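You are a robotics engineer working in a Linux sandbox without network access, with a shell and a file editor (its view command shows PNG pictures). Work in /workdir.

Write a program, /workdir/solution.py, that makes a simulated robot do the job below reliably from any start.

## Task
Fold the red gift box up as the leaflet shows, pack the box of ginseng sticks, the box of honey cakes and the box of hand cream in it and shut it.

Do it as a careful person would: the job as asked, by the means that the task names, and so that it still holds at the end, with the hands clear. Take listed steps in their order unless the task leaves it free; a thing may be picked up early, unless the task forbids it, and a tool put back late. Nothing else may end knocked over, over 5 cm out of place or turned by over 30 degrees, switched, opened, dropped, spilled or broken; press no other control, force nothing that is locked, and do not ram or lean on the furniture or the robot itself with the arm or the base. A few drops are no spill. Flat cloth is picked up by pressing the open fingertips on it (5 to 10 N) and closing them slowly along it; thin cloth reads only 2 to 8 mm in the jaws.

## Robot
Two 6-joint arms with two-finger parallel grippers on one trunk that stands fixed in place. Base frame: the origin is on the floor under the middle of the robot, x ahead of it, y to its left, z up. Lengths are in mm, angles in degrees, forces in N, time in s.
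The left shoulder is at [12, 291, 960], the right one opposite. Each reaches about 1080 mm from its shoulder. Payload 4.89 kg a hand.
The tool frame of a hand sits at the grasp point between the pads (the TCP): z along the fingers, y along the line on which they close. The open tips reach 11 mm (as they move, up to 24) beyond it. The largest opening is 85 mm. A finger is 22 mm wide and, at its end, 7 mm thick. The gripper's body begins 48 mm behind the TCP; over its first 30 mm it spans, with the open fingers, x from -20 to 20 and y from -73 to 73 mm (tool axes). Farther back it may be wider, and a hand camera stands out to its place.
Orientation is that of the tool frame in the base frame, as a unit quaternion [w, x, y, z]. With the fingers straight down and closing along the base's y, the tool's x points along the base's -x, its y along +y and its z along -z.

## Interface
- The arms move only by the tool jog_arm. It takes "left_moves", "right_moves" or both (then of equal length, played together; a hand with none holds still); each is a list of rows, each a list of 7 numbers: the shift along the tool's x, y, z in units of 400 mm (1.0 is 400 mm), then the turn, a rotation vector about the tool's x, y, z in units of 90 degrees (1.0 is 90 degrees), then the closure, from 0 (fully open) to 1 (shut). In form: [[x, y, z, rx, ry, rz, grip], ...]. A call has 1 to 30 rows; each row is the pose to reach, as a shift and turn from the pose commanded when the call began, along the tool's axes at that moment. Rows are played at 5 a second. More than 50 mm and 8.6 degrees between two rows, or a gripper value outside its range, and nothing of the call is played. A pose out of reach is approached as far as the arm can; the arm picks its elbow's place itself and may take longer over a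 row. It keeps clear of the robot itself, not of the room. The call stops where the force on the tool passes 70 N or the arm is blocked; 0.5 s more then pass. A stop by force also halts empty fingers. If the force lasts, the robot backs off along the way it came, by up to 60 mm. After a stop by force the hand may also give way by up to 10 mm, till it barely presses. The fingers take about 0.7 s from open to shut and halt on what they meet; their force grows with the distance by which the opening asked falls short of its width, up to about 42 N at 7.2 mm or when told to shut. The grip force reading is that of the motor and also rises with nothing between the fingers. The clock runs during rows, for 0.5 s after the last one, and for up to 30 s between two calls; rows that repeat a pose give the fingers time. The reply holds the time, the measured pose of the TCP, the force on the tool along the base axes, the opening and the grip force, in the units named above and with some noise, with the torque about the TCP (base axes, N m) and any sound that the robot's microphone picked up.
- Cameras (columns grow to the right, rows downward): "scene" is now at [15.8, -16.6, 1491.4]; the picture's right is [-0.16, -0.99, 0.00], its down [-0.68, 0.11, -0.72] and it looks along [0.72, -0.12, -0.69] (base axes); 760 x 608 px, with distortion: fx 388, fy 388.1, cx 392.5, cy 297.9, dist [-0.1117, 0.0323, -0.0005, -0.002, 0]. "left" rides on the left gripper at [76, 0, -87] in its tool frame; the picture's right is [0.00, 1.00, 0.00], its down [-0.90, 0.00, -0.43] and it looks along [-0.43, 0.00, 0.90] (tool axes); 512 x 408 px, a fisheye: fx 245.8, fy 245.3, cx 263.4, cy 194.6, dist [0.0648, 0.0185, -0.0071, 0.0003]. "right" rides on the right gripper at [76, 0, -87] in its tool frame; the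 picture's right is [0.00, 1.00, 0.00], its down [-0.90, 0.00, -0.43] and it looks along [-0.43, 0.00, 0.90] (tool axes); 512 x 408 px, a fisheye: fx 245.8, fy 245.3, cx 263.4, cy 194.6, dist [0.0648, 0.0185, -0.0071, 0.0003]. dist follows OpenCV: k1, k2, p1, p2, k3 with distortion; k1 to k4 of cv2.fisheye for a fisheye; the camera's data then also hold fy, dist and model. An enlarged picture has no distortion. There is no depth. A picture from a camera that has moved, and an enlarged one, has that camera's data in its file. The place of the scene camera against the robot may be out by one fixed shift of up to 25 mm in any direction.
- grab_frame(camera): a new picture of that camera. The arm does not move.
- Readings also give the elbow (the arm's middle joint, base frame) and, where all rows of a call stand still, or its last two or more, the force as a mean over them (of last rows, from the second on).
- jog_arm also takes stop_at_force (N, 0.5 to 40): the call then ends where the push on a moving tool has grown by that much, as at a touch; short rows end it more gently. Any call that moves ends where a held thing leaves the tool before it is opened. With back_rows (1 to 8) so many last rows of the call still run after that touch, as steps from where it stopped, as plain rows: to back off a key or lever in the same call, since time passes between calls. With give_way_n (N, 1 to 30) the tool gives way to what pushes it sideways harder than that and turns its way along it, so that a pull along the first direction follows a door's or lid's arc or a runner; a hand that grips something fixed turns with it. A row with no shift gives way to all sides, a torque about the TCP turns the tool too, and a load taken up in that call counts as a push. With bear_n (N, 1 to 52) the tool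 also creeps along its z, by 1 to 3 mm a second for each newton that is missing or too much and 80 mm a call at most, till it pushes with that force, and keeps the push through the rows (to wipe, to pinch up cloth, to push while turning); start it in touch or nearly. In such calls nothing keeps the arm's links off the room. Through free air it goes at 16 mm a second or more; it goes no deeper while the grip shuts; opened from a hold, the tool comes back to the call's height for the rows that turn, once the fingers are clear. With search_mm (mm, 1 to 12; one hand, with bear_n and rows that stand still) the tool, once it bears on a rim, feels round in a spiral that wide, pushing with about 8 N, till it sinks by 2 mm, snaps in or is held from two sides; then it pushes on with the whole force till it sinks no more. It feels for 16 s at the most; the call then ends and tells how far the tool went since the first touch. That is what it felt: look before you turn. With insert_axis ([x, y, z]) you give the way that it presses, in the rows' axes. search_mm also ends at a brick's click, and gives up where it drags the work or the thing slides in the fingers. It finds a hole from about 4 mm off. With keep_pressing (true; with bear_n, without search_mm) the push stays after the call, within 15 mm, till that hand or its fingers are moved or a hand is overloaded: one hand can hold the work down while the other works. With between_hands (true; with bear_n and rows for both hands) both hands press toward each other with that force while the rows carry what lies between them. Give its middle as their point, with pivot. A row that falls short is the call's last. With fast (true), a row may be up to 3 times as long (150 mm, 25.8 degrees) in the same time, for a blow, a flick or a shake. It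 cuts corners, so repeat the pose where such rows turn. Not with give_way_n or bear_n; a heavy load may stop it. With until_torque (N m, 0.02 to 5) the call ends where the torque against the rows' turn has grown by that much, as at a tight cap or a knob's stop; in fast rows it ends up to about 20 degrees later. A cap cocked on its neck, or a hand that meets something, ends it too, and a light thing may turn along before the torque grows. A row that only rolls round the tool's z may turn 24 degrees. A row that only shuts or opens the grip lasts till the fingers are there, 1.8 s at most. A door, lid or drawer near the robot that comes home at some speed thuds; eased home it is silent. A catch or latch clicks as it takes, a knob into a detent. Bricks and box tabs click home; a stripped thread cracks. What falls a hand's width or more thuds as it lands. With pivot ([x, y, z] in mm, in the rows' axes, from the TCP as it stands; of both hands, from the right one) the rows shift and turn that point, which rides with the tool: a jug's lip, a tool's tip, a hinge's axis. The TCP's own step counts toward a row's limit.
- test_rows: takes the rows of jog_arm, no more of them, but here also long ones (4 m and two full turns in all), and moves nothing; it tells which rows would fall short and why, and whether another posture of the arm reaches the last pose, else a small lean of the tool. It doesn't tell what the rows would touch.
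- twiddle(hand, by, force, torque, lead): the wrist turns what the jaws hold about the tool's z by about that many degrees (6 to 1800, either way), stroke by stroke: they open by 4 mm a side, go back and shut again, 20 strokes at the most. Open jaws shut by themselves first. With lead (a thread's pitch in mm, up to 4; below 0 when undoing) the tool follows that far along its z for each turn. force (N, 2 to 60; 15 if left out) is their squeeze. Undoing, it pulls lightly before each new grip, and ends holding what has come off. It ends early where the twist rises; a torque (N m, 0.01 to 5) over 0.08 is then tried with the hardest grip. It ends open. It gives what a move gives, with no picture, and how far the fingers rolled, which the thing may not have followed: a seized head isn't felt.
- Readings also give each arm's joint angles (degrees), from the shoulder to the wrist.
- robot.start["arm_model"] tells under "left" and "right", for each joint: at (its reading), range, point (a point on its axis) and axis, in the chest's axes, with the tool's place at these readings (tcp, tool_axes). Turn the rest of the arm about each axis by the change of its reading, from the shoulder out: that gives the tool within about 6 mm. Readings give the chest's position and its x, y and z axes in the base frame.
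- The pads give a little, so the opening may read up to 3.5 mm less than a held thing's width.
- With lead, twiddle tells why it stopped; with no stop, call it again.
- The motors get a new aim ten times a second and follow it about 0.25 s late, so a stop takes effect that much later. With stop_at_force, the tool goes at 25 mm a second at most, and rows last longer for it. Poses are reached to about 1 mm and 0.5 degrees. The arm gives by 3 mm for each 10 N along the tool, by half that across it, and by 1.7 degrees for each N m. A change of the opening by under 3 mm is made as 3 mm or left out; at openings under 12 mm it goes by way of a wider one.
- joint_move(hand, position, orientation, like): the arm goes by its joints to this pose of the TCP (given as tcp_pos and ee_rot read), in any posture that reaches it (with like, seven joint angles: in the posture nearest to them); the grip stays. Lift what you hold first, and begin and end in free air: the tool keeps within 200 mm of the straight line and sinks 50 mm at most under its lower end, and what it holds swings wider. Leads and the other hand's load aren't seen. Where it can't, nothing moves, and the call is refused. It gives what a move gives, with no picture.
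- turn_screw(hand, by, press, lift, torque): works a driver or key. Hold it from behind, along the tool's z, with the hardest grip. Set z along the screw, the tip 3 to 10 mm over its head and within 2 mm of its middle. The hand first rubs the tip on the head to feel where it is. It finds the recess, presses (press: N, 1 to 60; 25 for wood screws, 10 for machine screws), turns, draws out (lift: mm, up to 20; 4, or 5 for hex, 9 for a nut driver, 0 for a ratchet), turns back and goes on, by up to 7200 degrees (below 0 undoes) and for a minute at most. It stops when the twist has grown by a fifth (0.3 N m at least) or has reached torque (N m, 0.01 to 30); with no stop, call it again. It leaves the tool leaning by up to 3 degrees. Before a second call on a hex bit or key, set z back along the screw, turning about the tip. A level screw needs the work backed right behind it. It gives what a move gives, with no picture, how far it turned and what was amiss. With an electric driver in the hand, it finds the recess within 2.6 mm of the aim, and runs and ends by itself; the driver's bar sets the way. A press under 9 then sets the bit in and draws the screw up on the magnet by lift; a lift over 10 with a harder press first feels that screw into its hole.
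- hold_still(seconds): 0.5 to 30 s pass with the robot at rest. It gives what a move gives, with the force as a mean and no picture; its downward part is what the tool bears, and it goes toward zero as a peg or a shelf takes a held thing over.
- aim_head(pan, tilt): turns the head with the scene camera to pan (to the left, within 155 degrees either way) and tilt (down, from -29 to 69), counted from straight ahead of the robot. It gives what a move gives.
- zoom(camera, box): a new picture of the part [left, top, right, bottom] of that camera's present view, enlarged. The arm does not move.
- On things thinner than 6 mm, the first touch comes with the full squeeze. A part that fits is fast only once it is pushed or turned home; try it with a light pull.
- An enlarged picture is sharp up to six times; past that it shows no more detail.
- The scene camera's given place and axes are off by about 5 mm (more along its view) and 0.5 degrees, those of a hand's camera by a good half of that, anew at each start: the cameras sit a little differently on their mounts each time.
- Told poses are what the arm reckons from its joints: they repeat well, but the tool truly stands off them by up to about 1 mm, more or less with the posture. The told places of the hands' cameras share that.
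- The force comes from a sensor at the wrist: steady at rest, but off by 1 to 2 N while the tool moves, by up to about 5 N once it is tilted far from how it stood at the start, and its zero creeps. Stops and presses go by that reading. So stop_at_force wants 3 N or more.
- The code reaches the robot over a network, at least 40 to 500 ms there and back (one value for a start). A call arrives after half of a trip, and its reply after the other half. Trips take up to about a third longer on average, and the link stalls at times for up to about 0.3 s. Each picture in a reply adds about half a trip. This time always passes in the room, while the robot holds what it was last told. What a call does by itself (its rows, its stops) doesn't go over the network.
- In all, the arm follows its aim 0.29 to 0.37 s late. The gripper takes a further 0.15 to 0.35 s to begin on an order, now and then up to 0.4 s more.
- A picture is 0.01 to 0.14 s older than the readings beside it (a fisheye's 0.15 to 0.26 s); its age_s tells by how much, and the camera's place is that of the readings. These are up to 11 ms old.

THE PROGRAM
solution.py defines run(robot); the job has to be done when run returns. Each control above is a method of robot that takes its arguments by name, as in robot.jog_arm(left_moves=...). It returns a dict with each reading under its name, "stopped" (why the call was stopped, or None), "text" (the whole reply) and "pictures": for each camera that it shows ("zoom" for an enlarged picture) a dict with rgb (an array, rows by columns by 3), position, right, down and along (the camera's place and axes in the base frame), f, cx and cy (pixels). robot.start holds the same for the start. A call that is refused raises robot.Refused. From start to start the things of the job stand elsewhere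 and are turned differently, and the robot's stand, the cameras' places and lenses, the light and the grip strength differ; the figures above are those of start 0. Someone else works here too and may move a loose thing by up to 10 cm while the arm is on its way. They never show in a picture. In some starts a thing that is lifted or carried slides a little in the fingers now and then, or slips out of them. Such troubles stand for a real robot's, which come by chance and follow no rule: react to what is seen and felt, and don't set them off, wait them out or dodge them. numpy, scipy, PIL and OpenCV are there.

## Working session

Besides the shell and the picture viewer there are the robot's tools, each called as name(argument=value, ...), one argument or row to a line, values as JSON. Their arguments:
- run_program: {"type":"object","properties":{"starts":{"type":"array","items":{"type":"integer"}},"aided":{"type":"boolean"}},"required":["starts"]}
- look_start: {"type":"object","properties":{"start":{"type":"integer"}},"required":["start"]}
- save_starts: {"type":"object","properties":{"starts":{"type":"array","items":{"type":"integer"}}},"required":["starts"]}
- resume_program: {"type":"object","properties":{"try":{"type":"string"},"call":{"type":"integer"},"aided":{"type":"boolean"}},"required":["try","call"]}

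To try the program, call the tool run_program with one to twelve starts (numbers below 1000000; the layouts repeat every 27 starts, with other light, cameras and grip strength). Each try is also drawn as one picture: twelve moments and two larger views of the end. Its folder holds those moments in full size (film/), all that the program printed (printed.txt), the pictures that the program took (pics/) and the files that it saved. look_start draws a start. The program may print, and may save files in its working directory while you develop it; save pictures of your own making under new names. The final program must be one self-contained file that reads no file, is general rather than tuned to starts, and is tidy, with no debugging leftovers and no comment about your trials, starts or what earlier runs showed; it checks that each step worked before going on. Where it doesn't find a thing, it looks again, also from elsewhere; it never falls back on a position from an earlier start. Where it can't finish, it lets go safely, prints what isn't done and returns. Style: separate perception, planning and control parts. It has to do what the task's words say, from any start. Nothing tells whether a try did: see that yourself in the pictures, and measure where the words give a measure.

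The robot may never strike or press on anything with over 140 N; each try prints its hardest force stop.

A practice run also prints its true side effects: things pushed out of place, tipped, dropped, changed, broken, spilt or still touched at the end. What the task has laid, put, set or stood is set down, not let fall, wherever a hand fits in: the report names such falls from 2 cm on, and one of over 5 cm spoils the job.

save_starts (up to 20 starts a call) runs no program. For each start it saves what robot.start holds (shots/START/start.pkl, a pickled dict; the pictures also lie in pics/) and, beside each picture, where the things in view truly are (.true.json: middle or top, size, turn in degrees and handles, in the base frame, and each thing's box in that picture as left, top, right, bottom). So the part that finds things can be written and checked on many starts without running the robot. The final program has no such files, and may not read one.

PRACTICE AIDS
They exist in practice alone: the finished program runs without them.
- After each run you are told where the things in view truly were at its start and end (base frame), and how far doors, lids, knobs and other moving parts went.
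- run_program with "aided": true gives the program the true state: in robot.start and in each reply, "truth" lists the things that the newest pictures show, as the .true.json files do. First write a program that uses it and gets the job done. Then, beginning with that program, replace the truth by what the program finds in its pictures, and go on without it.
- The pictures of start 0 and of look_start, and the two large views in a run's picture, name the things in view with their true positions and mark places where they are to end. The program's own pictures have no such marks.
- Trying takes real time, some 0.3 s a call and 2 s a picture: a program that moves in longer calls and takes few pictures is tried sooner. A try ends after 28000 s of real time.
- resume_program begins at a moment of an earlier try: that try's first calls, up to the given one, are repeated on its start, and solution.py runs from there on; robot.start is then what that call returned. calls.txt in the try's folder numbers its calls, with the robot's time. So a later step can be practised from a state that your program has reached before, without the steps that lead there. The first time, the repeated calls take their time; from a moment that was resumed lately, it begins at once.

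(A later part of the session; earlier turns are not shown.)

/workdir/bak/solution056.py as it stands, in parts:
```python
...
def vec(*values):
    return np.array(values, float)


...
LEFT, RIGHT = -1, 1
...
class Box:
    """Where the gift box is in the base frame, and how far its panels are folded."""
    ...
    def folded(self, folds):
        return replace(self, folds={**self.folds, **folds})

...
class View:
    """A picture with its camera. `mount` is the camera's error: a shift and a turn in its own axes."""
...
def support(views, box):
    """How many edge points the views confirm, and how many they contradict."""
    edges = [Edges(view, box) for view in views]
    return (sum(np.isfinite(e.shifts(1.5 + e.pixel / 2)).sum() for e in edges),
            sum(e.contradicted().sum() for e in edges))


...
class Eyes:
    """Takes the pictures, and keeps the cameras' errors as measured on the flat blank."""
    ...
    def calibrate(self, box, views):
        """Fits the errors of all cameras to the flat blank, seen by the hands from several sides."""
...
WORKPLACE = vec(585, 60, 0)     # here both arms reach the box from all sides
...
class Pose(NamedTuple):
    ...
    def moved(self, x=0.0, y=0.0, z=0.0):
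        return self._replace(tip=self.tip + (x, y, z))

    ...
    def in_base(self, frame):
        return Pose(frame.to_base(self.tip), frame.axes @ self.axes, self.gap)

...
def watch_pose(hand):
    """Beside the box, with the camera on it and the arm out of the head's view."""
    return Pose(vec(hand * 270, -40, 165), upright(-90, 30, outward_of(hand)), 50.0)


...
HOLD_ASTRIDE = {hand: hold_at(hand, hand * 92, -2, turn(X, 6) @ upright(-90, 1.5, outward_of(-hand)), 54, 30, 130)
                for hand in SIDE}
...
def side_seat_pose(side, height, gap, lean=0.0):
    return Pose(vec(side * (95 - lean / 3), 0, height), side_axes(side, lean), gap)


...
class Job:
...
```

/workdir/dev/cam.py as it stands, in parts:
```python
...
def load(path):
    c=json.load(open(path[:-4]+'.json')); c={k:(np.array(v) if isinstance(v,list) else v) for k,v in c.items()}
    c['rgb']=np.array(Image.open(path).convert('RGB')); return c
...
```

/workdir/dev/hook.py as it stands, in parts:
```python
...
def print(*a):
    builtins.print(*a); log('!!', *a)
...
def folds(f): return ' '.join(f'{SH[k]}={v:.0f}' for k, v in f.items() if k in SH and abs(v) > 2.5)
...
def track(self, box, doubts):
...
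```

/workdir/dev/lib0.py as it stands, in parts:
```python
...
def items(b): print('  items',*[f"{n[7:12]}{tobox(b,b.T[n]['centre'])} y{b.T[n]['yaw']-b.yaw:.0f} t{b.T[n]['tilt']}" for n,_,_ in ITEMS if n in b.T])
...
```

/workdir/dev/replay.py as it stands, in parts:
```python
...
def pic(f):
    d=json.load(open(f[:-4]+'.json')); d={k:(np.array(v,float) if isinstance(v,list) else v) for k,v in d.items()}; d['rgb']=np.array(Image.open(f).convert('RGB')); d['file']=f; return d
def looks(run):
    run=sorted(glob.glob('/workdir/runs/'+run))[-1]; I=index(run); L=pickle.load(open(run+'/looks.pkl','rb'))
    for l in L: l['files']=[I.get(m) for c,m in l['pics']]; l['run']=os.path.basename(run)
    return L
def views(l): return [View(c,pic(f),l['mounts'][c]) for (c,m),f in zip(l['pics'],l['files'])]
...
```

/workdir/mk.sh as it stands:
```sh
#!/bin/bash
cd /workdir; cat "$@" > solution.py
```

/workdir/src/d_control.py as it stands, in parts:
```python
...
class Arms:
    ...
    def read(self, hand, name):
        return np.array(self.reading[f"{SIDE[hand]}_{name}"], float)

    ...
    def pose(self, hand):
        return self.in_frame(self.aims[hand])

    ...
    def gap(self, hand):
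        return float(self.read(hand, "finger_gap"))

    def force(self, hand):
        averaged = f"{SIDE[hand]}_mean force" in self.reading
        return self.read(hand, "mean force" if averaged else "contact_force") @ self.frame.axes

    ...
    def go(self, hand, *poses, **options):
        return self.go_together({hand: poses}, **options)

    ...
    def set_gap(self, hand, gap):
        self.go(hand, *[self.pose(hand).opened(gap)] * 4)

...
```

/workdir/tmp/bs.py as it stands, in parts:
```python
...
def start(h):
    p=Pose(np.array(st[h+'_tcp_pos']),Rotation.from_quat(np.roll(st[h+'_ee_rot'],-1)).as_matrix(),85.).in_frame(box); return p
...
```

```bash
cd /workdir; sed -n 165,291p runs/060_start540002/calls.txt | awk '{printf "%s:%s:%s ", $1,$2,substr($4,1,4)}'; echo; ls runs/060_start540002/pics | grep png | tail -32 | tr '\n' ' '; cat sheet.py
```

```text
165:349.1:zoom 166:356.1:jog_ 167:358.5:jog_ 168:362.9:jog_ 169:365.4:jog_ 170:367.2:jog_ 171:367.4:grab 172:367.6:grab 173:367.8:zoom 174:370.2:jog_ 175:372.0:jog_ 176:373.8:jog_ 177:375.4:jog_ 178:376.4:jog_ 179:380.3:jog_ 180:381.9:jog_ 181:386.3:jog_ 182:389.7:jog_ 183:389.9:grab 184:390.1:grab 185:390.4:zoom 186:396.6:jog_ 187:399.6:jog_ 188:406.5:jog_ 189:408.3:jog_ 190:409.9:jog_ 191:411.3:jog_ 192:412.9:jog_ 193:413.9:jog_ 194:417.1:jog_ 195:419.5:jog_ 196:420.5:jog_ 197:422.0:jog_ 198:423.1:hold 199:424.2:jog_ 200:426.6:jog_ 201:429.1:jog_ 202:431.0:jog_ 203:431.2:grab 204:431.4:grab 205:431.7:zoom 206:433.5:jog_ 207:435.3:jog_ 208:436.5:jog_ 209:437.5:jog_ 210:437.6:grab 211:437.9:grab 212:438.1:zoom 213:438.7:grab 214:439.0:grab 215:439.2:zoom 216:448.6:jog_ 217:450.4:jog_ 218:457.4:jog_ 219:459.2:jog_ 220:460.8:jog_ 221:462.2:jog_ 222:463.9:jog_ 223:464.9:jog_ 224:468.1:jog_ 225:470.4:jog_ 226:471.4:jog_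 227:473.4:jog_ 228:474.6:hold 229:475.6:jog_ 230:477.2:jog_ 231:479.0:jog_ 232:481.4:jog_ 233:481.7:grab 234:481.9:grab 235:482.2:zoom 236:484.0:jog_ 237:486.4:jog_ 238:487.6:jog_ 239:489.3:jog_ 240:489.5:grab 241:489.8:grab 242:490.0:zoom 243:490.6:grab 244:490.9:grab 245:491.1:zoom 246:501.4:jog_ 247:502.6:jog_ 248:509.5:jog_ 249:511.4:jog_ 250:513.0:jog_ 251:514.4:jog_ 252:516.0:jog_ 253:517.2:jog_ 254:520.4:jog_ 255:522.6:jog_ 256:523.6:jog_ 257:525.3:jog_ 258:526.5:hold 259:527.5:jog_ 260:529.1:jog_ 261:531.0:jog_ 262:533.4:jog_ 263:533.6:grab 264:533.8:grab 265:534.1:zoom 266:535.9:jog_ 267:538.4:jog_ 268:540.4:jog_ 269:541.4:jog_ 270:541.6:grab 271:541.8:grab 272:542.1:zoom 273:542.7:grab 274:543.0:grab 275:543.2:zoom 276:552.6:jog_ 277:553.8:jog_ 278:561.3:jog_ 279:563.1:jog_ 280:564.7:jog_ 281:566.1:jog_ 282:567.7:jog_ 283:568.7:jog_ 284:571.9:jog_ 285:574.1:jog_ 286:575.1:jog_ 287:577.0:jog_ 288:578.2:hold 289:579.2:jog_ 290:580.9:jog_ 291:582.7:jog_ 
209_right.png 210_zoom.png 221_left.png 222_right.png 223_zoom.png 243_left.png 244_right.png 245_zoom.png 250_left.png 251_right.png 252_zoom.png 253_left.png 254_right.png 255_zoom.png 274_left.png 276_right.png 277_zoom.png 282_left.png 283_right.png 284_zoom.png 285_left.png 286_right.png 287_zoom.png 306_left.png 307_right.png 308_zoom.png 314_left.png 315_right.png 316_zoom.png 317_left.png 318_right.png 319_zoom.png #!/usr/bin/env python3
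import sys,glob,os
from PIL import Image,ImageDraw
# sheet.py [run-prefix|-] cols width [numbers...]
runs=sorted(glob.glob('/workdir/runs/*/'))
r=runs[-1] if len(sys.argv)<2 or sys.argv[1]=='-' else [x for x in runs if os.path.basename(x[:-1]).startswith(sys.argv[1])][-1]
cols=int(sys.argv[2]) if len(sys.argv)>2 else 2; w=int(sys.argv[3]) if len(sys.argv)>3 else 600
fs=[f for f in sorted(glob.glob(r+'pics/*.png')) if not os.path.basename(f).startswith('000')]
if len(sys.argv)>4:
    a=sys.argv[4:]
    if a[0][0]=='-': fs=fs[int(a[0]):]
    elif a[0] in('zoom','left','right','scene'): fs=[f for f in fs if a[0] in os.path.basename(f)]; fs=fs[int(a[1]):(int(a[2]) if len(a)>2 else None)] if len(a)>1 else fs
    else: fs=[f for f in fs if int(os.path.basename(f).split('_')[0]) in map(int,a)]
h=int(w*.8); M=Image.new('RGB',(cols*w,((len(fs)-1)//cols+1)*h))
for i,f in enumerate(fs):
    im=Image.open(f).convert('RGB').resize((w,h),Image.LANCZOS); ImageDraw.Draw(im).text((4,2),os.path.basename(f)[:-4],fill=(0,255,0),font_size=16); M.paste(im,(i%cols*w,i//cols*h))
M.save('/workdir/tmp/s.jpg',quality=88); print(r,len(fs))
```

```bash
cd /workdir && python3 sheet.py 060_start540002 3 540 208 209 210 221 222 223 243 244 245 253 254 255
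```

```text
/workdir/runs/060_start540002/ 12
```

View /workdir/tmp/s.jpg

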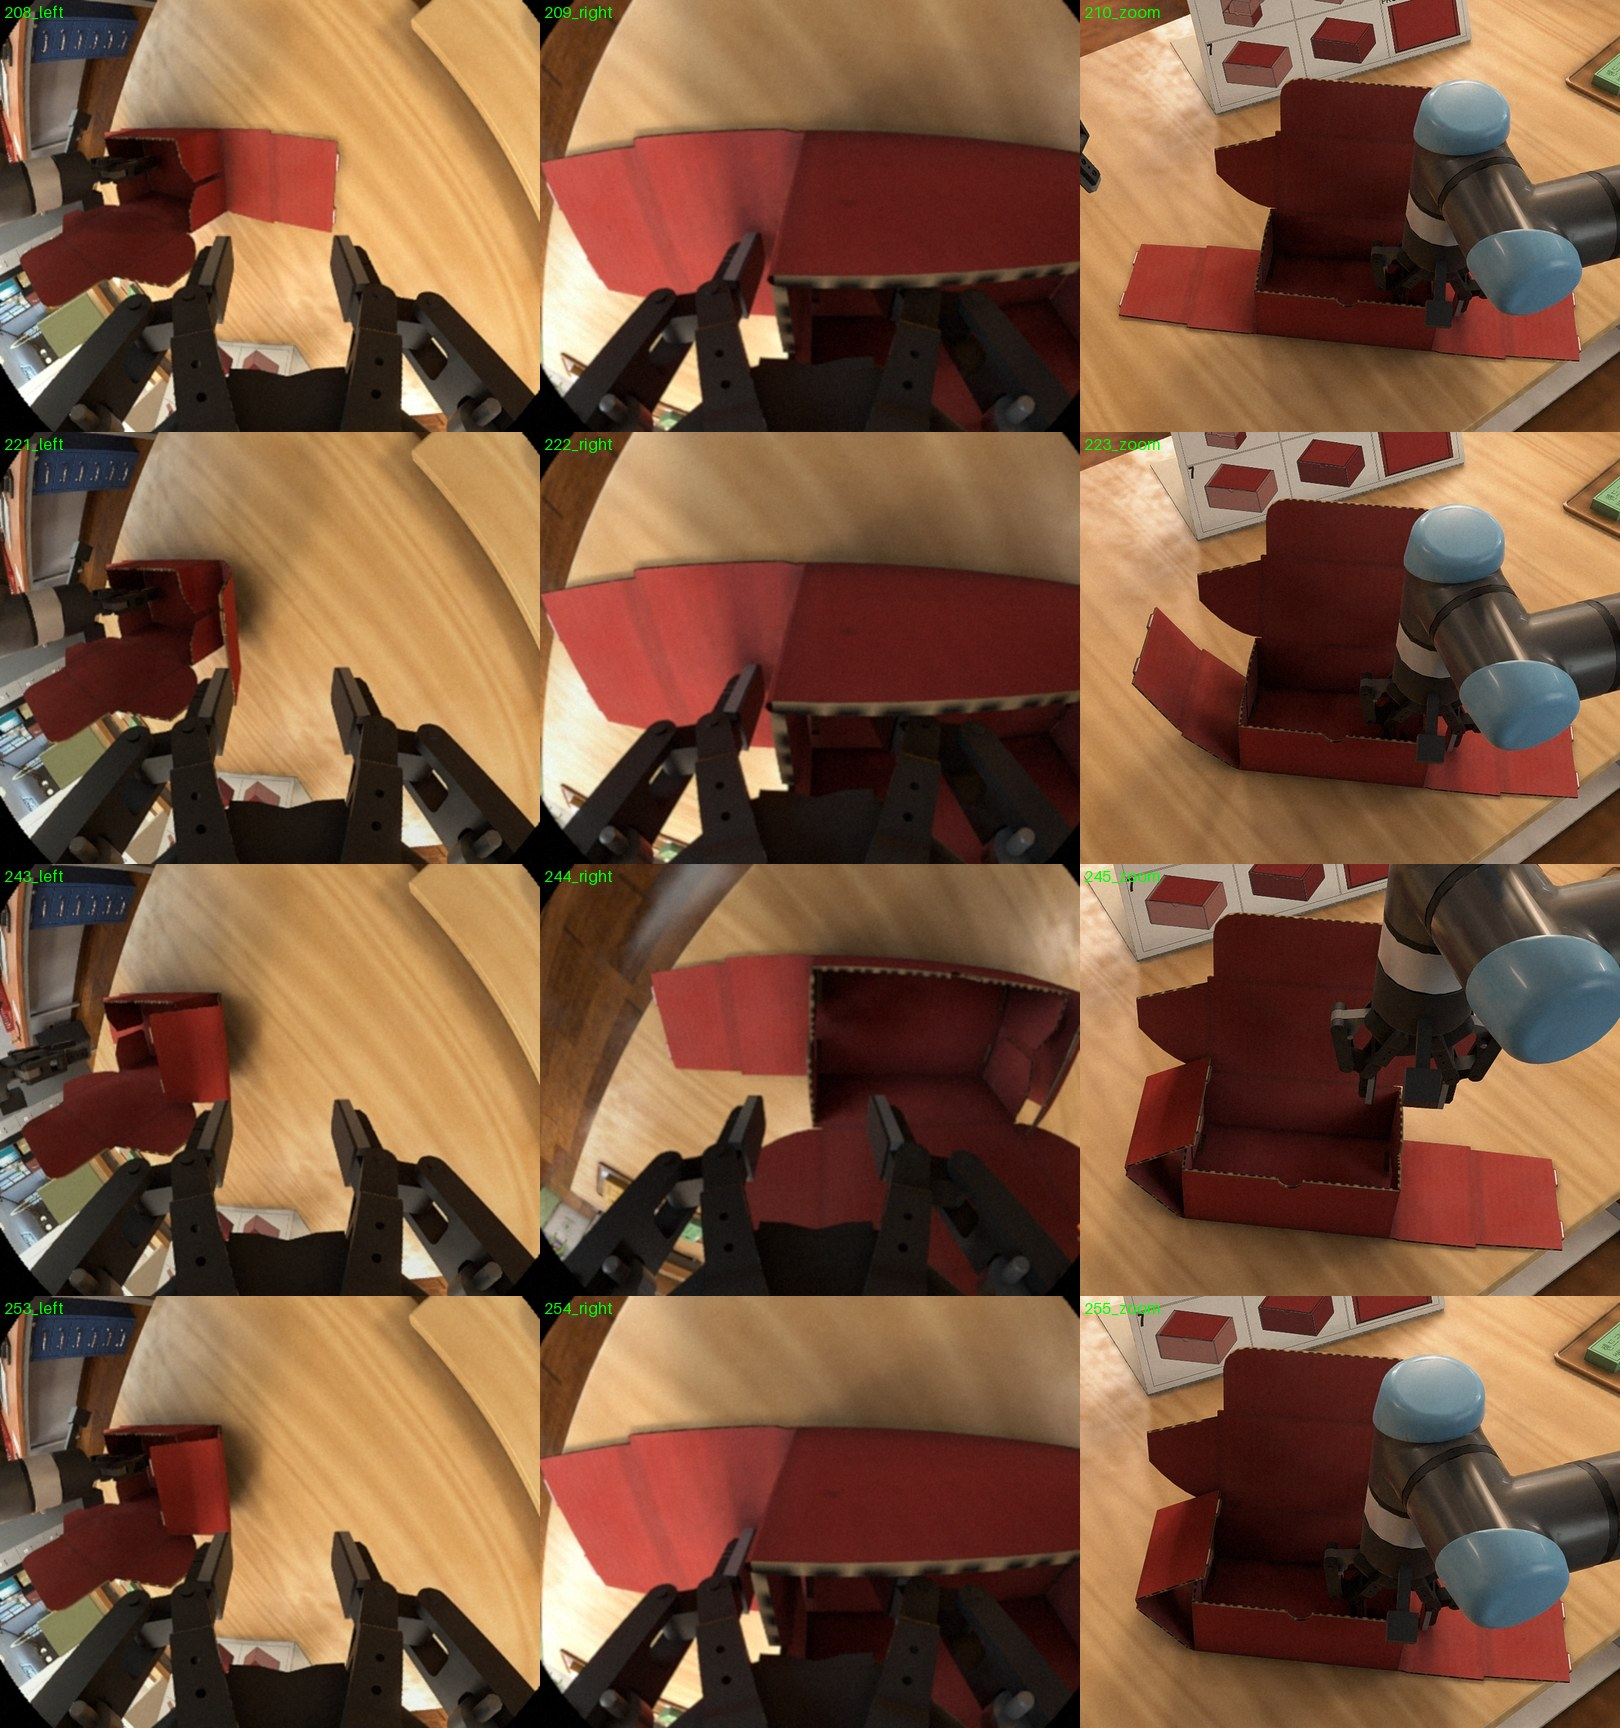

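```bash
cd /workdir && awk '/== STEP 9 /,/== STEP 12 /' runs/050_start218/log.txt | cut -c1-200
```

```text
== STEP 9 after call 168 t=354.4 real=1143: set the front and back walls upright
#169 square_walls:6 l[-80.   68.1  50.1] F[0.3 4.2 0.1] g0 r[90.2 -2.6  2.9] F[-1.  -1.2 25.6] g56 | B=92 
#170 square_walls:7 l[-169.5   84.6   74.2] F[-0.1  0.6 -0.1] g0 r[90.2 -2.6  2.9] F[-0.3 -1.  25.4] g56 |  
#171 square_walls:6 l[-79.6 -68.3  49.2] F[-1.5 -3.8  0.2] g0 r[90.6 -2.2  2.9] F[-0.1  0.4 25.2] g56 | F=92 
#172 square_walls:7 l[-169.6  -85.1   74.3] F[-0.6  0.6  0.5] g0 r[90.5 -2.2  2.9] F[-0.1  0.3 25.5] g56 | F=89 
#173 watch:1 r[90.6 -2.2  2.9] F[-0.7  0.7 24.9] g56 |  
  LOOK#176 1.4s [582.   55.1 724.5] -89.3 moved[-0.4  1.1] sup[(199, 0), (58, 3), (232, 2)] F=88 ERR[-0.1 -0.  -0.5] y-0.3 
== STEP 10 after call 176 t=375.1 real=1195: raise the left outer wall
#177 bear_on_edge:3 l[-243.9   -0.3  102.5] F[-0.7 -0.1 -0.1] g36 r[91.1 -2.6  2.9] F[-0.4  0.6 25.2] g56 |  
#178 land:3 l[-245.1   -0.2    7.2] F[-0.5  0.3  0.2] g36 r[91.  -2.6  2.9] F[-0.2  0.2 25.5] g56 |  
#179 land:7 l[-245.3    0.     3.1] F[-0.1  0.6  2.5] g36 r[91.  -2.6  2.9] F[-0.2  0.7 25.1] g56 |  
#180 land:7 l[-245.4    0.     3.1] F[0.  0.7 5. ] g36 r[91.  -2.6  2.9] F[-0.3  0.8 25.2] g56 |  
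#181 land:7 l[-245.4    0.     3.1] F[-0.2  0.8  4.8] g36 r[91.  -2.6  2.9] F[-0.2  0.5 25.2] g56 |  
#182 bear_on_edge:7 l[-234.1    0.1    3.1] F[-2.7 -0.5  2.3] g37 r[91.  -2.6  2.9] F[-0.3  0.7 25.1] g56 | B=90 
#183 bear_on_edge:7 l[-233.    -0.     3.2] F[-10.9  -0.9   1.7] g38 r[91.  -2.6  2.9] F[-0.3  0.5 25.4] g56 |  
#184 lift_side:5 l[-215.4   -1.4   63.5] F[-1.8  1.1  0. ] g36 r[91.2 -2.6  2.9] F[ 0.1  0.2 25.3] g56 | lo=12 ls=8 li=14 
#185 lift_side:6 l[-199.6   -0.9   55.5] F[-2.   0.8 -0.1] g36 r[91.2 -2.7  2.9] F[ 0.   0.3 24.9] g56 |  
#186 lift_side:7 l[-60.4  -0.8 133.5] F[-2.5  0.3  0.3] g37 r[91.2 -2.7  2.9] F[ 0.3  0.4 25. ] g56 | lo=90 
#187 watch:1 r[91.3 -2.7  2.9] F[ 0.3  0.1 24.9] g56 | ls=2 li=8 
  LOOK#190 1.7s [582.   55.4 724.5] -89.3 moved[-0.3  0.1] sup[(130, 0), (55, 3), (225, 3)] lo=43 ERR[-1.4  1.  -0.5] y-0.3 
== STEP 11 after call 190 t=401.6 real=1258: lock the left inner wall
#191 bend_inner_wall:4 l[-116.9    1.7  104.2] F[-2.1  0.2  0. ] g70 r[91.7 -2.6  2.8] F[-0.3  1.4 25.1] g56 | lfe=90 ls=6 li=11 
#192 bend_inner_wall:8 l[-70.    1.5  72. ] F[-0.4  0.9  2. ] g64 r[91.8 -2.7  2.8] F[ 0.2  1.3 25.7] g56 | ls=67 li=22 
#193 bend_inner_wall:9 l[-87.7   0.1  27.2] F[15.9  0.5 11. ] g24 r[91.5 -2.8  2.8] F[-0.9  1.7 25.3] g56 | ls=96 li=67 
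#194 squeeze_side:3 l[-88.1   0.2  27.3] F[15.   1.   8.3] g24 r[91.4 -2.9  2.9] F[-1.   1.4 25. ] g57 |  
#195 squeeze_side:3 l[-92.    0.3  27.2] F[5.5 0.6 7.6] g16 r[91.1 -2.9  2.9] F[-1.3  1.4 25. ] g57 | ls=75 li=97 
#196 squeeze_side:3 l[-95.3   0.5  24.7] F[-2.2  1.   4.5] g9 r[90.6 -2.8  2.8] F[-0.5 -0.7 25.6] g57 | ls=70 li=110 
#197 squeeze_side:6 l[-94.3   0.2  23.9] F[-0.6  0.   0.3] g40 r[90.6 -2.8  2.8] F[-0.1 -0.9 25.4] g57 | ls=77 li=102 
#198 tuck_side:13 l[-94.6 -10.2 119.5] F[-0.6  0.4 -0.6] g40 r[90.7 -2.8  2.8] F[-1.7 -1.2 25. ] g57 |  
#199 tuck_side:14 l[-94.5 -10.3 119.4] F[-0.6  0.6 -0.3] g0 r[90.8 -2.8  2.8] F[-1.5 -1.1 24.9] g57 |  
#200 tuck_side:15 l[-94.8   0.   83.9] F[-0.1  0.4  0.6] g0 r[90.6 -2.8  2.9] F[-0.2 -1.1 25.3] g57 |  
#201 tuck_side:16 l[-93.7   0.3  78.6] F[ 0.3 -3.8 26.7] g0 r[90.7 -2.8  2.8] F[-0.4  0.2 24.6] g56 | ls=91 li=89  heard: click, click
#202 watch:1 r[90.8 -2.7  2.8] F[-1.5  1.  25.6] g56 |  
  LOOK#205 2.1s [582.1  56.1 724.5] -89.4 moved[-0.7  0.1] sup[(171, 0), (54, 2), (176, 4)] lo=93 ERR[-1.1  1.1 -0.5] y-0.4 lfe-5
== STEP 12 after call 205 t=438.1 real=1364: raise the right outer wall
```

```bash
cd /workdir && grep -n "def seat" -A16 dev/lib0.py | cut -c1-220; for r in runs/031* runs/032*; do echo $r; grep -n -B3 -A1 "click" $r/log.txt | cut -c1-260 | head -14; done; for r in runs/05[015]*; do echo -n "${r:14} "; awk '/== STEP 11 /,/== STEP 14 /' $r/log.txt | grep "bend_inner_wall:[89]\|squeeze_side\|tuck_side:1[67]" | grep -o "squeeze_side:6\|tuck_side:1.\|[lr][si]=[0-9]*\|click" | tr '\n' ' ' | sed 's/squeeze_side:6/OPEN/g; s/tuck_side:1./TOP/g; s/ [lr]i=/\//g; s/[lr]s=//g'; echo; done
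```

```text
367:def seat(b,s):
368-    h=SIDE[s]; R=sideR(s,0)
369-    b.go(h,((s*95,0,24),R,G(4)),((s*95,0,24),R),((s*95,0,24),R),tag='squeeze')
370-    for z in (21,18,15,12): b.go(h,((s*95,0,z),R),step=1.5,tag=f'z{z}')
371-    b.go(h,((s*95,0,14),R,G(30)),((s*95,0,14),R),((s*95,0,14),R),tag='open')
372-ITEMS=[('box of ginseng sticks',125,54),('box of honey cakes',110,52),('box of hand cream',120,42)]
373-def tobox(b,p): return b.B.T@(V(*p)-b.O)
374-def items(b): print('  items',*[f"{n[7:12]}{tobox(b,b.T[n]['centre'])} y{b.T[n]['yaw']-b.yaw:.0f} t{b.T[n]['tilt']}" for n,_,_ in ITEMS if n in b.T])
375-def pack(b,i,ph,a=16,hi=6):
376-    n,L,W=ITEMS[i]; h='right'; t=b.T[n]; c=tobox(b,t['centre']); y=t['yaw']-b.yaw
377-    R=tool(y,ph,y+180); p=c-rot('z',y)@V(L/2-a,0,0); p[2]=4+hi+11*sind(ph)*.5
378-    b.go(h,((300,0,150),tool(0,ph,180),G(W+22)),(p+V(0,0,90)-rot('z',y)@V(40,0,0),R)); b.grab('right')
379-    b.go(h,(p+V(0,0,25),R)); b.go(h,(p,R),step=8,tag='at'); f0=b.force(h)
380-    b.go(h,(p,R,G(W-8))); b.cmd[h]=b.cmd[h]; b.still(.6); b.log(h,'grip'); items(b)
381-    b.go(h,(p+V(0,0,15),R),step=8); b.go(h,(p+V(0,0,50)-rot('z',y)@V(30,0,0),R)); b.still(.5); b.log(h,'lift'); b.grab('right'); items(b)
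382-    floor=3+17*i; over=p[2]-4; arm=L-a; zt=43
383-    be=max(np.degrees(np.arcsin(max(0,zt-floor-over-4)/arm)),ph-22,0); zt=floor+1+over*cosd(be)+arm*sind(be)+2.3
runs/031_start0
20-#29 squeeze l tip[-95.8  -0.1  27.3] F[-5.2 -2.2 10.2] gap9.6 | B=89 F=89 lbe=90 lfe=90 li=109 lw=1 lo=90 lt=71 rbe=85 rfe=89 box[-1.  0.  1.] y0 t0 
21-#30 z21 l tip[-95.7  -0.   27.3] F[-6.1 -4.2 17.3] gap9.6 | B=89 F=89 lbe=90 lfe=90 li=109 lw=1 lo=90 lt=71 rbe=85 rfe=89 box[-1.  0.  1.] y0 t0 
22-#31 z18 l tip[-95.6   0.1  27.2] F[-7.  -6.1 24.5] gap9.6 | B=89 F=89 lbe=90 lfe=90 li=108 lw=1 lo=90 lt=72 rbe=85 rfe=89 box[-1.  0.  1.] y0 t0 
23:#32 z15 l tip[-95.5  -0.1  26.1] F[-7.4 -7.3 29.6] gap9.6 | B=89 F=89 lbe=90 lfe=90 li=100 lw=1 lo=90 lt=80 rbe=85 rfe=89 box[-1.  0.  1.] y0 t0  heard: click, click
24-#33 z12 l tip[-95.2   0.5  24.8] F[-6.9 -4.7 31.5] gap9.6 | B=89 F=89 lbe=90 lfe=90 li=100 lw=1 lo=90 lt=80 rbe=85 rfe=89 box[-1.  0.  1.] y0 t0 
runs/032_start0
17-#29 squeeze r tip[94.3  0.6 26.9] F[-0.7  0.   3.9] gap9.2 | lbe=90 lfe=90 li=86 lo=90 lt=93 rbe=90 rfe=90 ri=110 rw=3 ro=90 rt=70 box[0. 0. 2.] y0 t0 
18-#30 open r tip[95.5  0.1 21.2] F[-0.1 -1.4  0.5] gap40.0 | F=89 lbe=90 lfe=90 li=86 lo=90 lt=93 rbe=90 rfe=90 ri=100 ro=90 rt=79 box[0. 0. 2.] y0 t0 
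19-#31 above r tip[95.6 -0.4 81.8] F[-0.1 -1.   0.3] gap0.0 | lbe=90 lfe=90 li=86 lo=90 lt=93 rbe=90 rfe=90 ri=100 rw=3 ro=90 rt=80 box[-1.  0.  2.] y0 t0 
20:#32 z77 r tip[95.3 -0.1 79.1] F[-0.  -3.  10.3] gap0.0 | lbe=90 lfe=90 li=86 lo=90 lt=93 rbe=90 rfe=90 ri=99 rw=3 ro=90 rt=80 box[-1.  0.  1.] y0 t0  heard: click, click
21-#33 z75 r tip[95.2 -0.1 79. ] F[-0.6 -3.5 15.1] gap0.0 | lbe=90 lfe=90 li=86 lo=90 lt=93 rbe=90 rfe=90 ri=99 rw=3 ro=90 rt=80 box[-1.  0.  1.] y0 t0 
215 63/24 98/65 72/101 81 click click OPEN/98 TOP 92/88 64/23 97/66 76/96 70/110 OPEN 77/102 TOP 91/89 click click 
217 69/18 97/66 75/97 81/100 click click OPEN TOP 94/86 73/15 98/64 81/89 78/102 OPEN/99 click click TOP 94/86 
218 67/22 96/67 75/97 70/110 OPEN 77/102 TOP 91/89 click click 65/24 97/66 70/110 OPEN 79/101 TOP 95/86 click click 
219 67/23 77/94 71/109 OPEN 77/102 TOP 89/91 click click 71/16 98/64 70/110 OPEN 78/101 TOP 94/86 click click 
205 67/20 97/66 81/88 73/101/109 OPEN 77/102 TOP 93/87 click click 67/20 98/65 87/80 77/94 71/109 OPEN 78/101 TOP 94/86 click click 
206 69/19 97/66 74/99 70/110 OPEN 77/102 TOP 95/86 click click 71/16 97/65 73/100 70/110 OPEN 78/102 TOP 93/88 click click 
220 65/24 98/65 83/85 70/110 OPEN 80/99 TOP 95/86 71/17 97/66 82/87 71/109 OPEN 80/100 TOP 94/86 
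222 68/20 95/69 74/106 OPEN 78/101 TOP 95/86 click click 72/17 97/66 75/106 OPEN 80/99 TOP 94/86 
1019 57/32 95/68 73/108 OPEN 77/102 TOP 93/87 click click 67/21 95/68 70/110 OPEN 78/101 TOP 94/87 click click 
1020 65/24 85/82 81/88 73/107 OPEN 79/101 TOP 95/86 click click 65/23 98/65 75/98 81 click click OPEN TOP 94/87 
1021 64/24 97/66 73/108 OPEN 79/100 TOP 95/86 click click 67/22 97/66 79/91 72/108 OPEN 79/100 TOP 94/86 click click 
1057 64/26 97/66 80/90 70/110 OPEN 79/100 TOP 94/86 click click 66/22 98/65 82/87 73/100/107 OPEN 77/102 TOP 88/92 click click 
```

```bash
cd /workdir && cat > tmp/mkstate.py <<'E'
exec(open('/workdir/dev/replay.py').read())
exec(open('/workdir/src/d_control.py').read())
run='/workdir/runs/060_start540002'; F=sorted(glob.glob(run+'/pics/*.png')); z=[i for i,f in enumerate(F) if 'zoom' in f][0]
print([os.path.basename(f) for f in F[z-6:z+1]])
P=lambda n:pic(glob.glob(run+f'/pics/{n}_*.png')[0])
# home height from the left camera at the watch pose
home=Box(WORKPLACE+725*Z,-90.); w=watch_pose(LEFT).in_base(home); p=P(221)
ref=looks('050_start218'); S=pickle.load(open('/workdir/runs/050_start218/state11.pkl','rb')); rp=views([l for l in ref if l['n']==190][0])[0].picture
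print(p['position'],rp['position'],S['home'][0])
home.origin[2]=S['home'][0][2]+p['position'][2]-rp['position'][2]
E_=Eyes(None); cam=lambda f:'scene' if 'zoom' in f else f.split('_')[-1][:-4]
V=[View(cam(f),pic(f),np.zeros(6)) for f in F[z-4:z]]
E_.box_views=lambda b:V[:2]; b=E_.track(Box(home.origin+(-3,-4,0),-89),{}); b=Box(b.origin*(1,1,0)+home.origin*Z,b.yaw)
E_.close_up=lambda pts:View('scene',pic(F[z]),E_.mounts['scene']); b=E_.calibrate(b,V); print(b.origin,b.yaw,E_.mounts)
b=Box(vec(580,54,home.origin[2]),-89,dict(S['box'][2])); b=b.folded({'left outer':42,'left inner':5,'left strip':0})
V=[View(c,P(n),E_.mounts[c]) for c,n in (('left',221),('right',222),('scene',223))]; E_.box_views=lambda b:V
b=E_.track(b,{'left outer':(0,52)}); print(b.origin,b.yaw,{k:round(v) for k,v in b.folds.items()},support(V,b)); print({k:round(v) for k,v in S['box'][2].items()})
A=lambda p:(p.tcp,p.axes,p.gap); h=HOLD_ASTRIDE[RIGHT].pose.moved(z=-30/3.6).in_base(b)
sc=pic([f for f in F if 'scene' in f][-1]); st=pickle.load(open('/workdir/shots/2/start.pkl','rb'))
S.update(t=390.4,tcp=h.tcp,n=185,T={},home=(home.origin,home.yaw,home.folds),box=(b.origin,b.yaw,b.folds),mounts=E_.mounts,scene=dict(sc,rgb=None),aims={LEFT:A(watch_pose(LEFT).in_base(home)),RIGHT:A(h)},unsure=set(),clicks=0,model=st['arm_model'],chest=st['chest position'])
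pickle.dump(S,open(run+'/state11.pkl','wb')); print(S['held'])
E
python3 tmp/mkstate.py
cat > dev/x.py <<'E'
STOP_AFTER = 11
def squeeze_side(self, side):
    arms = self.arms
    for lean in (0, 9, 13, 16):
        arms.go(side, *[side_seat_pose(side, 24, 0, lean)] * 3, *[side_seat_pose(side, 24, 0)] * 2)
        if arms.gap(side) < 12:
            break
    c = arms.clicks
    if self.failures == 1:
        arms.set_gap(side, 13)
        for z in (18, 15, 12, 9, 6, 3, 0):
            arms.go(side, side_seat_pose(side, z, 13), step=1.5)
            if arms.force(side)[2] > 32: break
        arms.go(side, side_seat_pose(side, 24, 13), step=5)
    if self.failures >= 2:
        for z in (21, 18, 15, 12, 9):
            arms.go(side, side_seat_pose(side, z, 0), step=1.5)
    arms.set_gap(side, 40)
Job.squeeze_side = squeeze_side
E
./mk.sh src/*.py dev/hook.py dev/x.py
```

```text
['031_left.png', '032_right.png', '033_left.png', '035_right.png', '037_left.png', '038_right.png', '040_zoom.png']
[468.1 384.2 983.4] [468.  383.5 983.6] [585.   60.  724.5]
[580.8  59.  724.3] -88.94491117108711 {'scene': array([-15. ,  16. ,   5.5,  -0.5,   0.1,   0.2]), 'left': array([-0.9,  1. ,  1.6, -0.1, -0.2,  0.1]), 'right': array([-1.1,  1.8, -0.7,  0.3, -0.5,  0.2])}
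[582.2  54.  724.3] -88.06685136160615 {'floor': 0, 'front': 88, 'back': 89, 'lid': 0, 'flap': -1, 'left front ear': 85, 'left back ear': 87, 'left wing': 0, 'left outer': 45, 'left strip': 1, 'left inner': 6, 'right front ear': 87, 'right back ear': 87, 'right wing': 2, 'right outer': -1, 'right strip': 2, 'right inner': 2} (np.int64(406), np.int64(20))
{'floor': 0, 'front': 87, 'back': 90, 'lid': 0, 'flap': -1, 'left front ear': 85, 'left back ear': 88, 'left wing': 0, 'left outer': 43, 'left strip': 2, 'left inner': 6, 'right front ear': 87, 'right back ear': 87, 'right wing': 2, 'right outer': -1, 'right strip': 2, 'right inner': 2}
6
```

```bash
cd /workdir && ls runs | tail -20 && cat dev/x.py && cat dev/hook.py && wc -l src/*.py solution.py
```

```text
056_start305
056_start306
057_start307
057_start309
057_start310
057_start315
058_start316
058_start320
058_start321
058_start322
059_start1021
059_start1057
059_start203
059_start220
060_start540000
060_start540001
060_start540002
060_start540003
060_start540006
060_start540011
STOP_AFTER = 11
def squeeze_side(self, side):
    arms = self.arms
    for lean in (0, 9, 13, 16):
        arms.go(side, *[side_seat_pose(side, 24, 0, lean)] * 3, *[side_seat_pose(side, 24, 0)] * 2)
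        if arms.gap(side) < 12:
            break
    c = arms.clicks
    if self.failures == 1:
        arms.set_gap(side, 13)
        for z in (18, 15, 12, 9, 6, 3, 0):
            arms.go(side, side_seat_pose(side, z, 13), step=1.5)
            if arms.force(side)[2] > 32: break
        arms.go(side, side_seat_pose(side, 24, 13), step=5)
    if self.failures >= 2:
        for z in (21, 18, 15, 12, 9):
            arms.go(side, side_seat_pose(side, z, 0), step=1.5)
    arms.set_gap(side, 40)
Job.squeeze_side = squeeze_side


# ---------------------------------------------------------------- DEV HOOK (not in the final program)
import builtins, pickle, hashlib, sys, time, os, traceback
np.set_printoptions(precision=1, suppress=True, linewidth=220)
RESUME = None      # (run folder, step index)
STOP_AFTER = None
RESCUE = False
SKIP = ()
def log(*a):
    with open('log.txt', 'a') as f: builtins.print(*a, file=f)
def print(*a):
    builtins.print(*a); log('!!', *a)
TN = {'front': 'front wall', 'back': 'back wall', 'lid': 'lid', 'flap': 'tuck flap'}
for _s in SIDE.values():
    TN.update({f'{_s} front ear': f'{_s} front ear', f'{_s} back ear': f'{_s} back ear', f'{_s} wing': f'{_s} lid wing', f'{_s} outer': f'{_s} outer wall', f'{_s} strip': f'{_s} wall top', f'{_s} inner': f'{_s} inner wall'})
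SH = {k: ''.join(w[0] for w in k.split()) if ' ' in k else {'front': 'F', 'back': 'B', 'lid': 'L', 'flap': 'T'}[k] for k in TN}
class Spy:
    def __init__(s, r): s.r = r; s.start = r.start; s.n = 0; s.T = {}; s.now = {}; s.fresh = set(); s.take(r.start)
    def take(s, rep):
        s.now = {t['name'].replace('red gift box ', ''): t for t in rep.get('truth', [])}; s.T.update(s.now); s.fresh |= set(s.now); s.t = rep.get('time_s', getattr(s, 't', 0)); return rep
    def __getattr__(s, k):
        f = getattr(s.r, k)
        if k == 'Refused': return f
        def call(**a):
            s.n += 1; return s.take(f(**a))
        return call
def true_box(spy):
    b = spy.T.get('red gift box')
    if not b: return None
    yaw = b['yaw']; c = vec(*b['centre'])
    return Box(vec(c[0], c[1], 725), yaw, {**dict.fromkeys(PANELS, 0.), **{k: float(spy.T[n]['now']) for k, n in TN.items() if n in spy.T}})
def folds(f): return ' '.join(f'{SH[k]}={v:.0f}' for k, v in f.items() if k in SH and abs(v) > 2.5)
SPY = None; LOOKS = []
_take = Arms.take
def take(self, reply):
    _take(self, reply); fr = sys._getframe(1)
    while fr.f_code.co_name in ('go', 'go_together', 'wait', 'set_gap', 'play'): fr = fr.f_back
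    tip = lambda h: self.in_frame(self.measured(h, min(max(self.gap(h), 0), 85))).tip
    o = f"#{SPY.n} {fr.f_code.co_name}:{fr.f_lineno - fr.f_code.co_firstlineno}"
    for h in SIDE:
        if np.linalg.norm(tip(h) - self.at_home_tip(h)) > 22: o += f" {SIDE[h][0]}{tip(h)} F{self.force(h)} g{self.gap(h):.0f}"
    ch = {k: float(SPY.now[n]['now']) for k, n in TN.items() if n in SPY.now and abs(SPY.now[n]['now'] - self.box_seen.get(k, 0)) > 2.5}
    self.box_seen.update(ch); o += ' | ' + ' '.join(f'{SH[k]}={v:.0f}' for k, v in ch.items())
    for n in ['red gift box'] + [g.name for g in GOODS]:
        t = SPY.now.get(n)
        if t:
            v = vec(*t['centre'], t['yaw'], t['tilt'])
            if abs(v - self.box_seen.get(n, 0)).max() > 2.5: self.box_seen[n] = v; o += f" {n[7:12] if n[0] == 'b' else 'BOX'}{self.frame.from_base(v[:3])}y{v[3] - self.frame.yaw:.0f}t{v[4]:.0f}"
    if fr.f_code.co_name in ('carry', 'put_in', 'put_down'):
        m = self.measured(RIGHT, 0)
        for g in GOODS:
            t = SPY.now.get(g.name)
            if t and np.linalg.norm(t['centre'] - m.tcp) < 75 and self.gap(RIGHT) < g.width + 3: o += f" INHAND{(t['centre'] - m.tcp) @ m.axes} grip{float(self.read(RIGHT, 'gripper_force')):.0f}"
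    log(o, (reply['stopped'] or '')[11:75], *[l[:200] for l in reply['text'].split('\n') if 'reach' in l or 'heard' in l])
Arms.take = take; Arms.box_seen = {}; Arms.at_home_tip = lambda self, h: watch_pose(h).tip
def pic_id(v): return v.camera, hashlib.md5(np.ascontiguousarray(v.picture['rgb'], np.uint8).tobytes()).hexdigest()
PICS = []
_vi = View.__init__
def vi(self, camera, picture, mount): _vi(self, camera, picture, mount); PICS.append(pic_id(self))
View.__init__ = vi
_bv = Eyes.box_views
def bv(self, box): self.last = _bv(self, box); return self.last
Eyes.box_views = bv
def keep(**k):
    LOOKS.append(dict(k, n=SPY.n)); pickle.dump(LOOKS, open('looks.pkl', 'wb'))
def plain(b): return b and (b.origin, b.yaw, b.folds)
_track = Eyes.track
def track(self, box, doubts):
    t0 = time.process_time(); SPY.fresh = set()
    try: found = _track(self, box, doubts)
    except Mishap: found = None
    tb = true_box(SPY); keep(kind='track', box=plain(box), doubts=doubts, found=plain(found), truth=plain(tb), mounts=dict(self.mounts), cal=self.calibrated, pics=[pic_id(v) for v in self.last])
    o = f'  LOOK#{SPY.n} {time.process_time() - t0:.1f}s '
    if found: o += f"{found.origin} {found.yaw:.1f} moved{box.from_base(found.origin)[:2]} sup{[tuple(map(int, support([v], found))) for v in self.last]} " + ' '.join(f'{SH[k]}={found.folds[k]:.0f}' for k in doubts)
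    else: o += 'FAILED'
    if tb and found:
        e = tb.from_base(found.origin); o += f" ERR{e} y{found.yaw - tb.yaw:.1f} " + ' '.join(f'{SH[k]}{found.folds[k] - tb.folds[k]:+.0f}' for k in TN if TN[k] in SPY.fresh and abs(found.folds[k] - tb.folds[k]) > 4)
    if tb and RESCUE and (not found or np.linalg.norm(e[:2]) > (4 if self.calibrated else 8) or any(abs(found.folds[k] - tb.folds[k]) > 7 for k in doubts)):
        o += ' RESCUED'; found = tb
    log(o)
    if not found: raise Mishap("the gift box can't be made out")
    return found
Eyes.track = track
_cal = Eyes.calibrate
def cal(self, box, views):
    m0 = dict(self.mounts); found = _cal(self, box, views); tb = true_box(SPY)
    keep(kind='cal', box=plain(box), found=plain(found), truth=plain(tb), mounts=m0, pics=[pic_id(v) for v in views] + PICS[-1:])
    log(f'  CAL {found.origin} {found.yaw:.1f}', tb and f'ERR{tb.from_base(found.origin)} y{found.yaw - tb.yaw:.1f}', *[f'{k}{np.round(v, 2).tolist()}' for k, v in self.mounts.items()]); return found
Eyes.calibrate = cal
_fg = find_good
def find_good(view, good, middle, reach):
    s = _fg(view, good, middle, reach); t = SPY.T.get(good.name)
    keep(kind='good', good=good.name, middle=middle, reach=reach, found=s and tuple(s), truth=t, mounts={view.camera: np.r_[view.told_axes @ (view.position - view.picture['position']), np.degrees(cv2.Rodrigues(view.axes @ view.told_axes.T)[0].ravel())]}, pics=[pic_id(view)])
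    log(f'  GOOD#{SPY.n} {good.name[7:12]} {view.camera} r{reach}', s and f'{s.middle} {s.heading:.0f}', t and s and f"ERR{(s.middle - t['centre'])[:2] @ turn(Z, t['yaw'])[:2, :2]} y{(s.heading - t['yaw'] + 90) % 180 - 90:.1f}"); return s
_sib = Eyes.sees_in_box
def sib(self, good, box, height, hand=None):
    r = _sib(self, good, box, height, hand); keep(kind='inbox', good=good.name, box=plain(box), height=height, found=r, mounts=dict(self.mounts), pics=PICS[-1:]); log(f'  INBOX {good.name} {r}'); return r
Eyes.sees_in_box = sib
_sp = Eyes.sees_past
def sp(self, hand, points):
    r = _sp(self, hand, points); keep(kind='past', points=points, found=r, mounts=dict(self.mounts), pics=PICS[-1:]); log(f'  PAST {hand} {r}'); return r
Eyes.sees_past = sp
HOLDS = [HOLD_FOR_CREASE, HOLD_TO_TIP, HOLD_FOR_LID, HOLD_FOR_FRONT, HOLD_FOR_BACK, *HOLD_ASTRIDE.values(), *PINCH.values(), HOLD_ON_RIM]
_attempt = Job.attempt
def attempt(self, name, step):
    k = [n for n, _ in self.steps()].index(name)
    if RESUME and k < RESUME[1]: return True
    if RESUME and k == RESUME[1]:
        S = pickle.load(open(RESUME[0] + f'/state{k}.pkl', 'rb')); SPY.n = S['n']; SPY.T = {**S['T'], **SPY.T}
        self.home, self.box = Box(*S['home']), Box(*S['box']); self.held = None if S['held'] is None else HOLDS[S['held']]; self.vacated = S['vacated'] and Spot(*S['vacated'])
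        self.eyes.mounts, self.eyes.calibrated, self.eyes.scene = S['mounts'], S['cal'], S['scene'] and dict(S['scene'], rgb=np.zeros((608, 760, 3), np.uint8))
        self.arms.aims = {h: Aim(*a) for h, a in S['aims'].items()}; self.arms.unsure = S['unsure']; self.arms.clicks = S['clicks']
    if k in SKIP: return True
    if STOP_AFTER is not None and k > STOP_AFTER: return False
    S = dict(t=SPY.t, tcp=self.arms.read(RIGHT, 'tcp_pos'), n=SPY.n, T=SPY.T, home=plain(self.home), box=plain(self.box), held=next((i for i, h in enumerate(HOLDS) if h is self.held), None), vacated=self.vacated and tuple(self.vacated), mounts=self.eyes.mounts, cal=self.eyes.calibrated,
             scene=self.eyes.scene and dict(self.eyes.scene, rgb=None), aims={h: tuple(a) for h, a in self.arms.aims.items()}, unsure=self.arms.unsure, clicks=self.arms.clicks, model=SPY.start['arm_model'], chest=SPY.start['chest position'])
    pickle.dump(S, open(f'state{k}.pkl', 'wb')); log(f'== STEP {k} after call {SPY.n} t={self.arms.reading["time_s"]} real={time.time() - T0:.0f}: {name}')
    return _attempt(self, name, step)
Job.attempt = attempt
_run = run; T0 = time.time()
def run(robot):
    global SPY, RESUME
    SPY = Spy(robot)
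    if robot.start.get('time_s', 1) > 0:
        import glob
        now = robot.start['time_s'] if 'time_s' in robot.start else None; best = (9e9,)
        for f in sorted(glob.glob('/workdir/runs/*/state*.pkl')):
            S = pickle.load(open(f, 'rb'))
            if 't' not in S: continue
            d = abs(S['t'] - now) + 0.01 * np.linalg.norm(S['tcp'] - robot.start['right_tcp_pos'])
            if d <= best[0]: best = (d, os.path.dirname(f), int(os.path.basename(f)[5:-4]))
        RESUME = best[1:]; log('RESUME', best)
    if RESUME:
        S = pickle.load(open(RESUME[0] + f'/state{RESUME[1]}.pkl', 'rb')); SPY.start = dict(robot.start, arm_model=S['model']); SPY.start['chest position'] = S['chest']
        if 'left_tcp_pos' not in SPY.start: SPY.start.update(robot.hold_still(seconds=.5)); pickle.dump(dict(S, n=S['n'] + 1), open('resumed.pkl', 'wb'))
    try: _run(SPY)
    except Exception: log(traceback.format_exc()); raise
    log(f'== END call {SPY.n} real={time.time() - T0:.0f}')
   163 src/a_model.py
   431 src/b_see.py
   479 src/c_plan.py
   169 src/d_control.py
   555 src/e_job.py
  1955 solution.py
  3752 total
```

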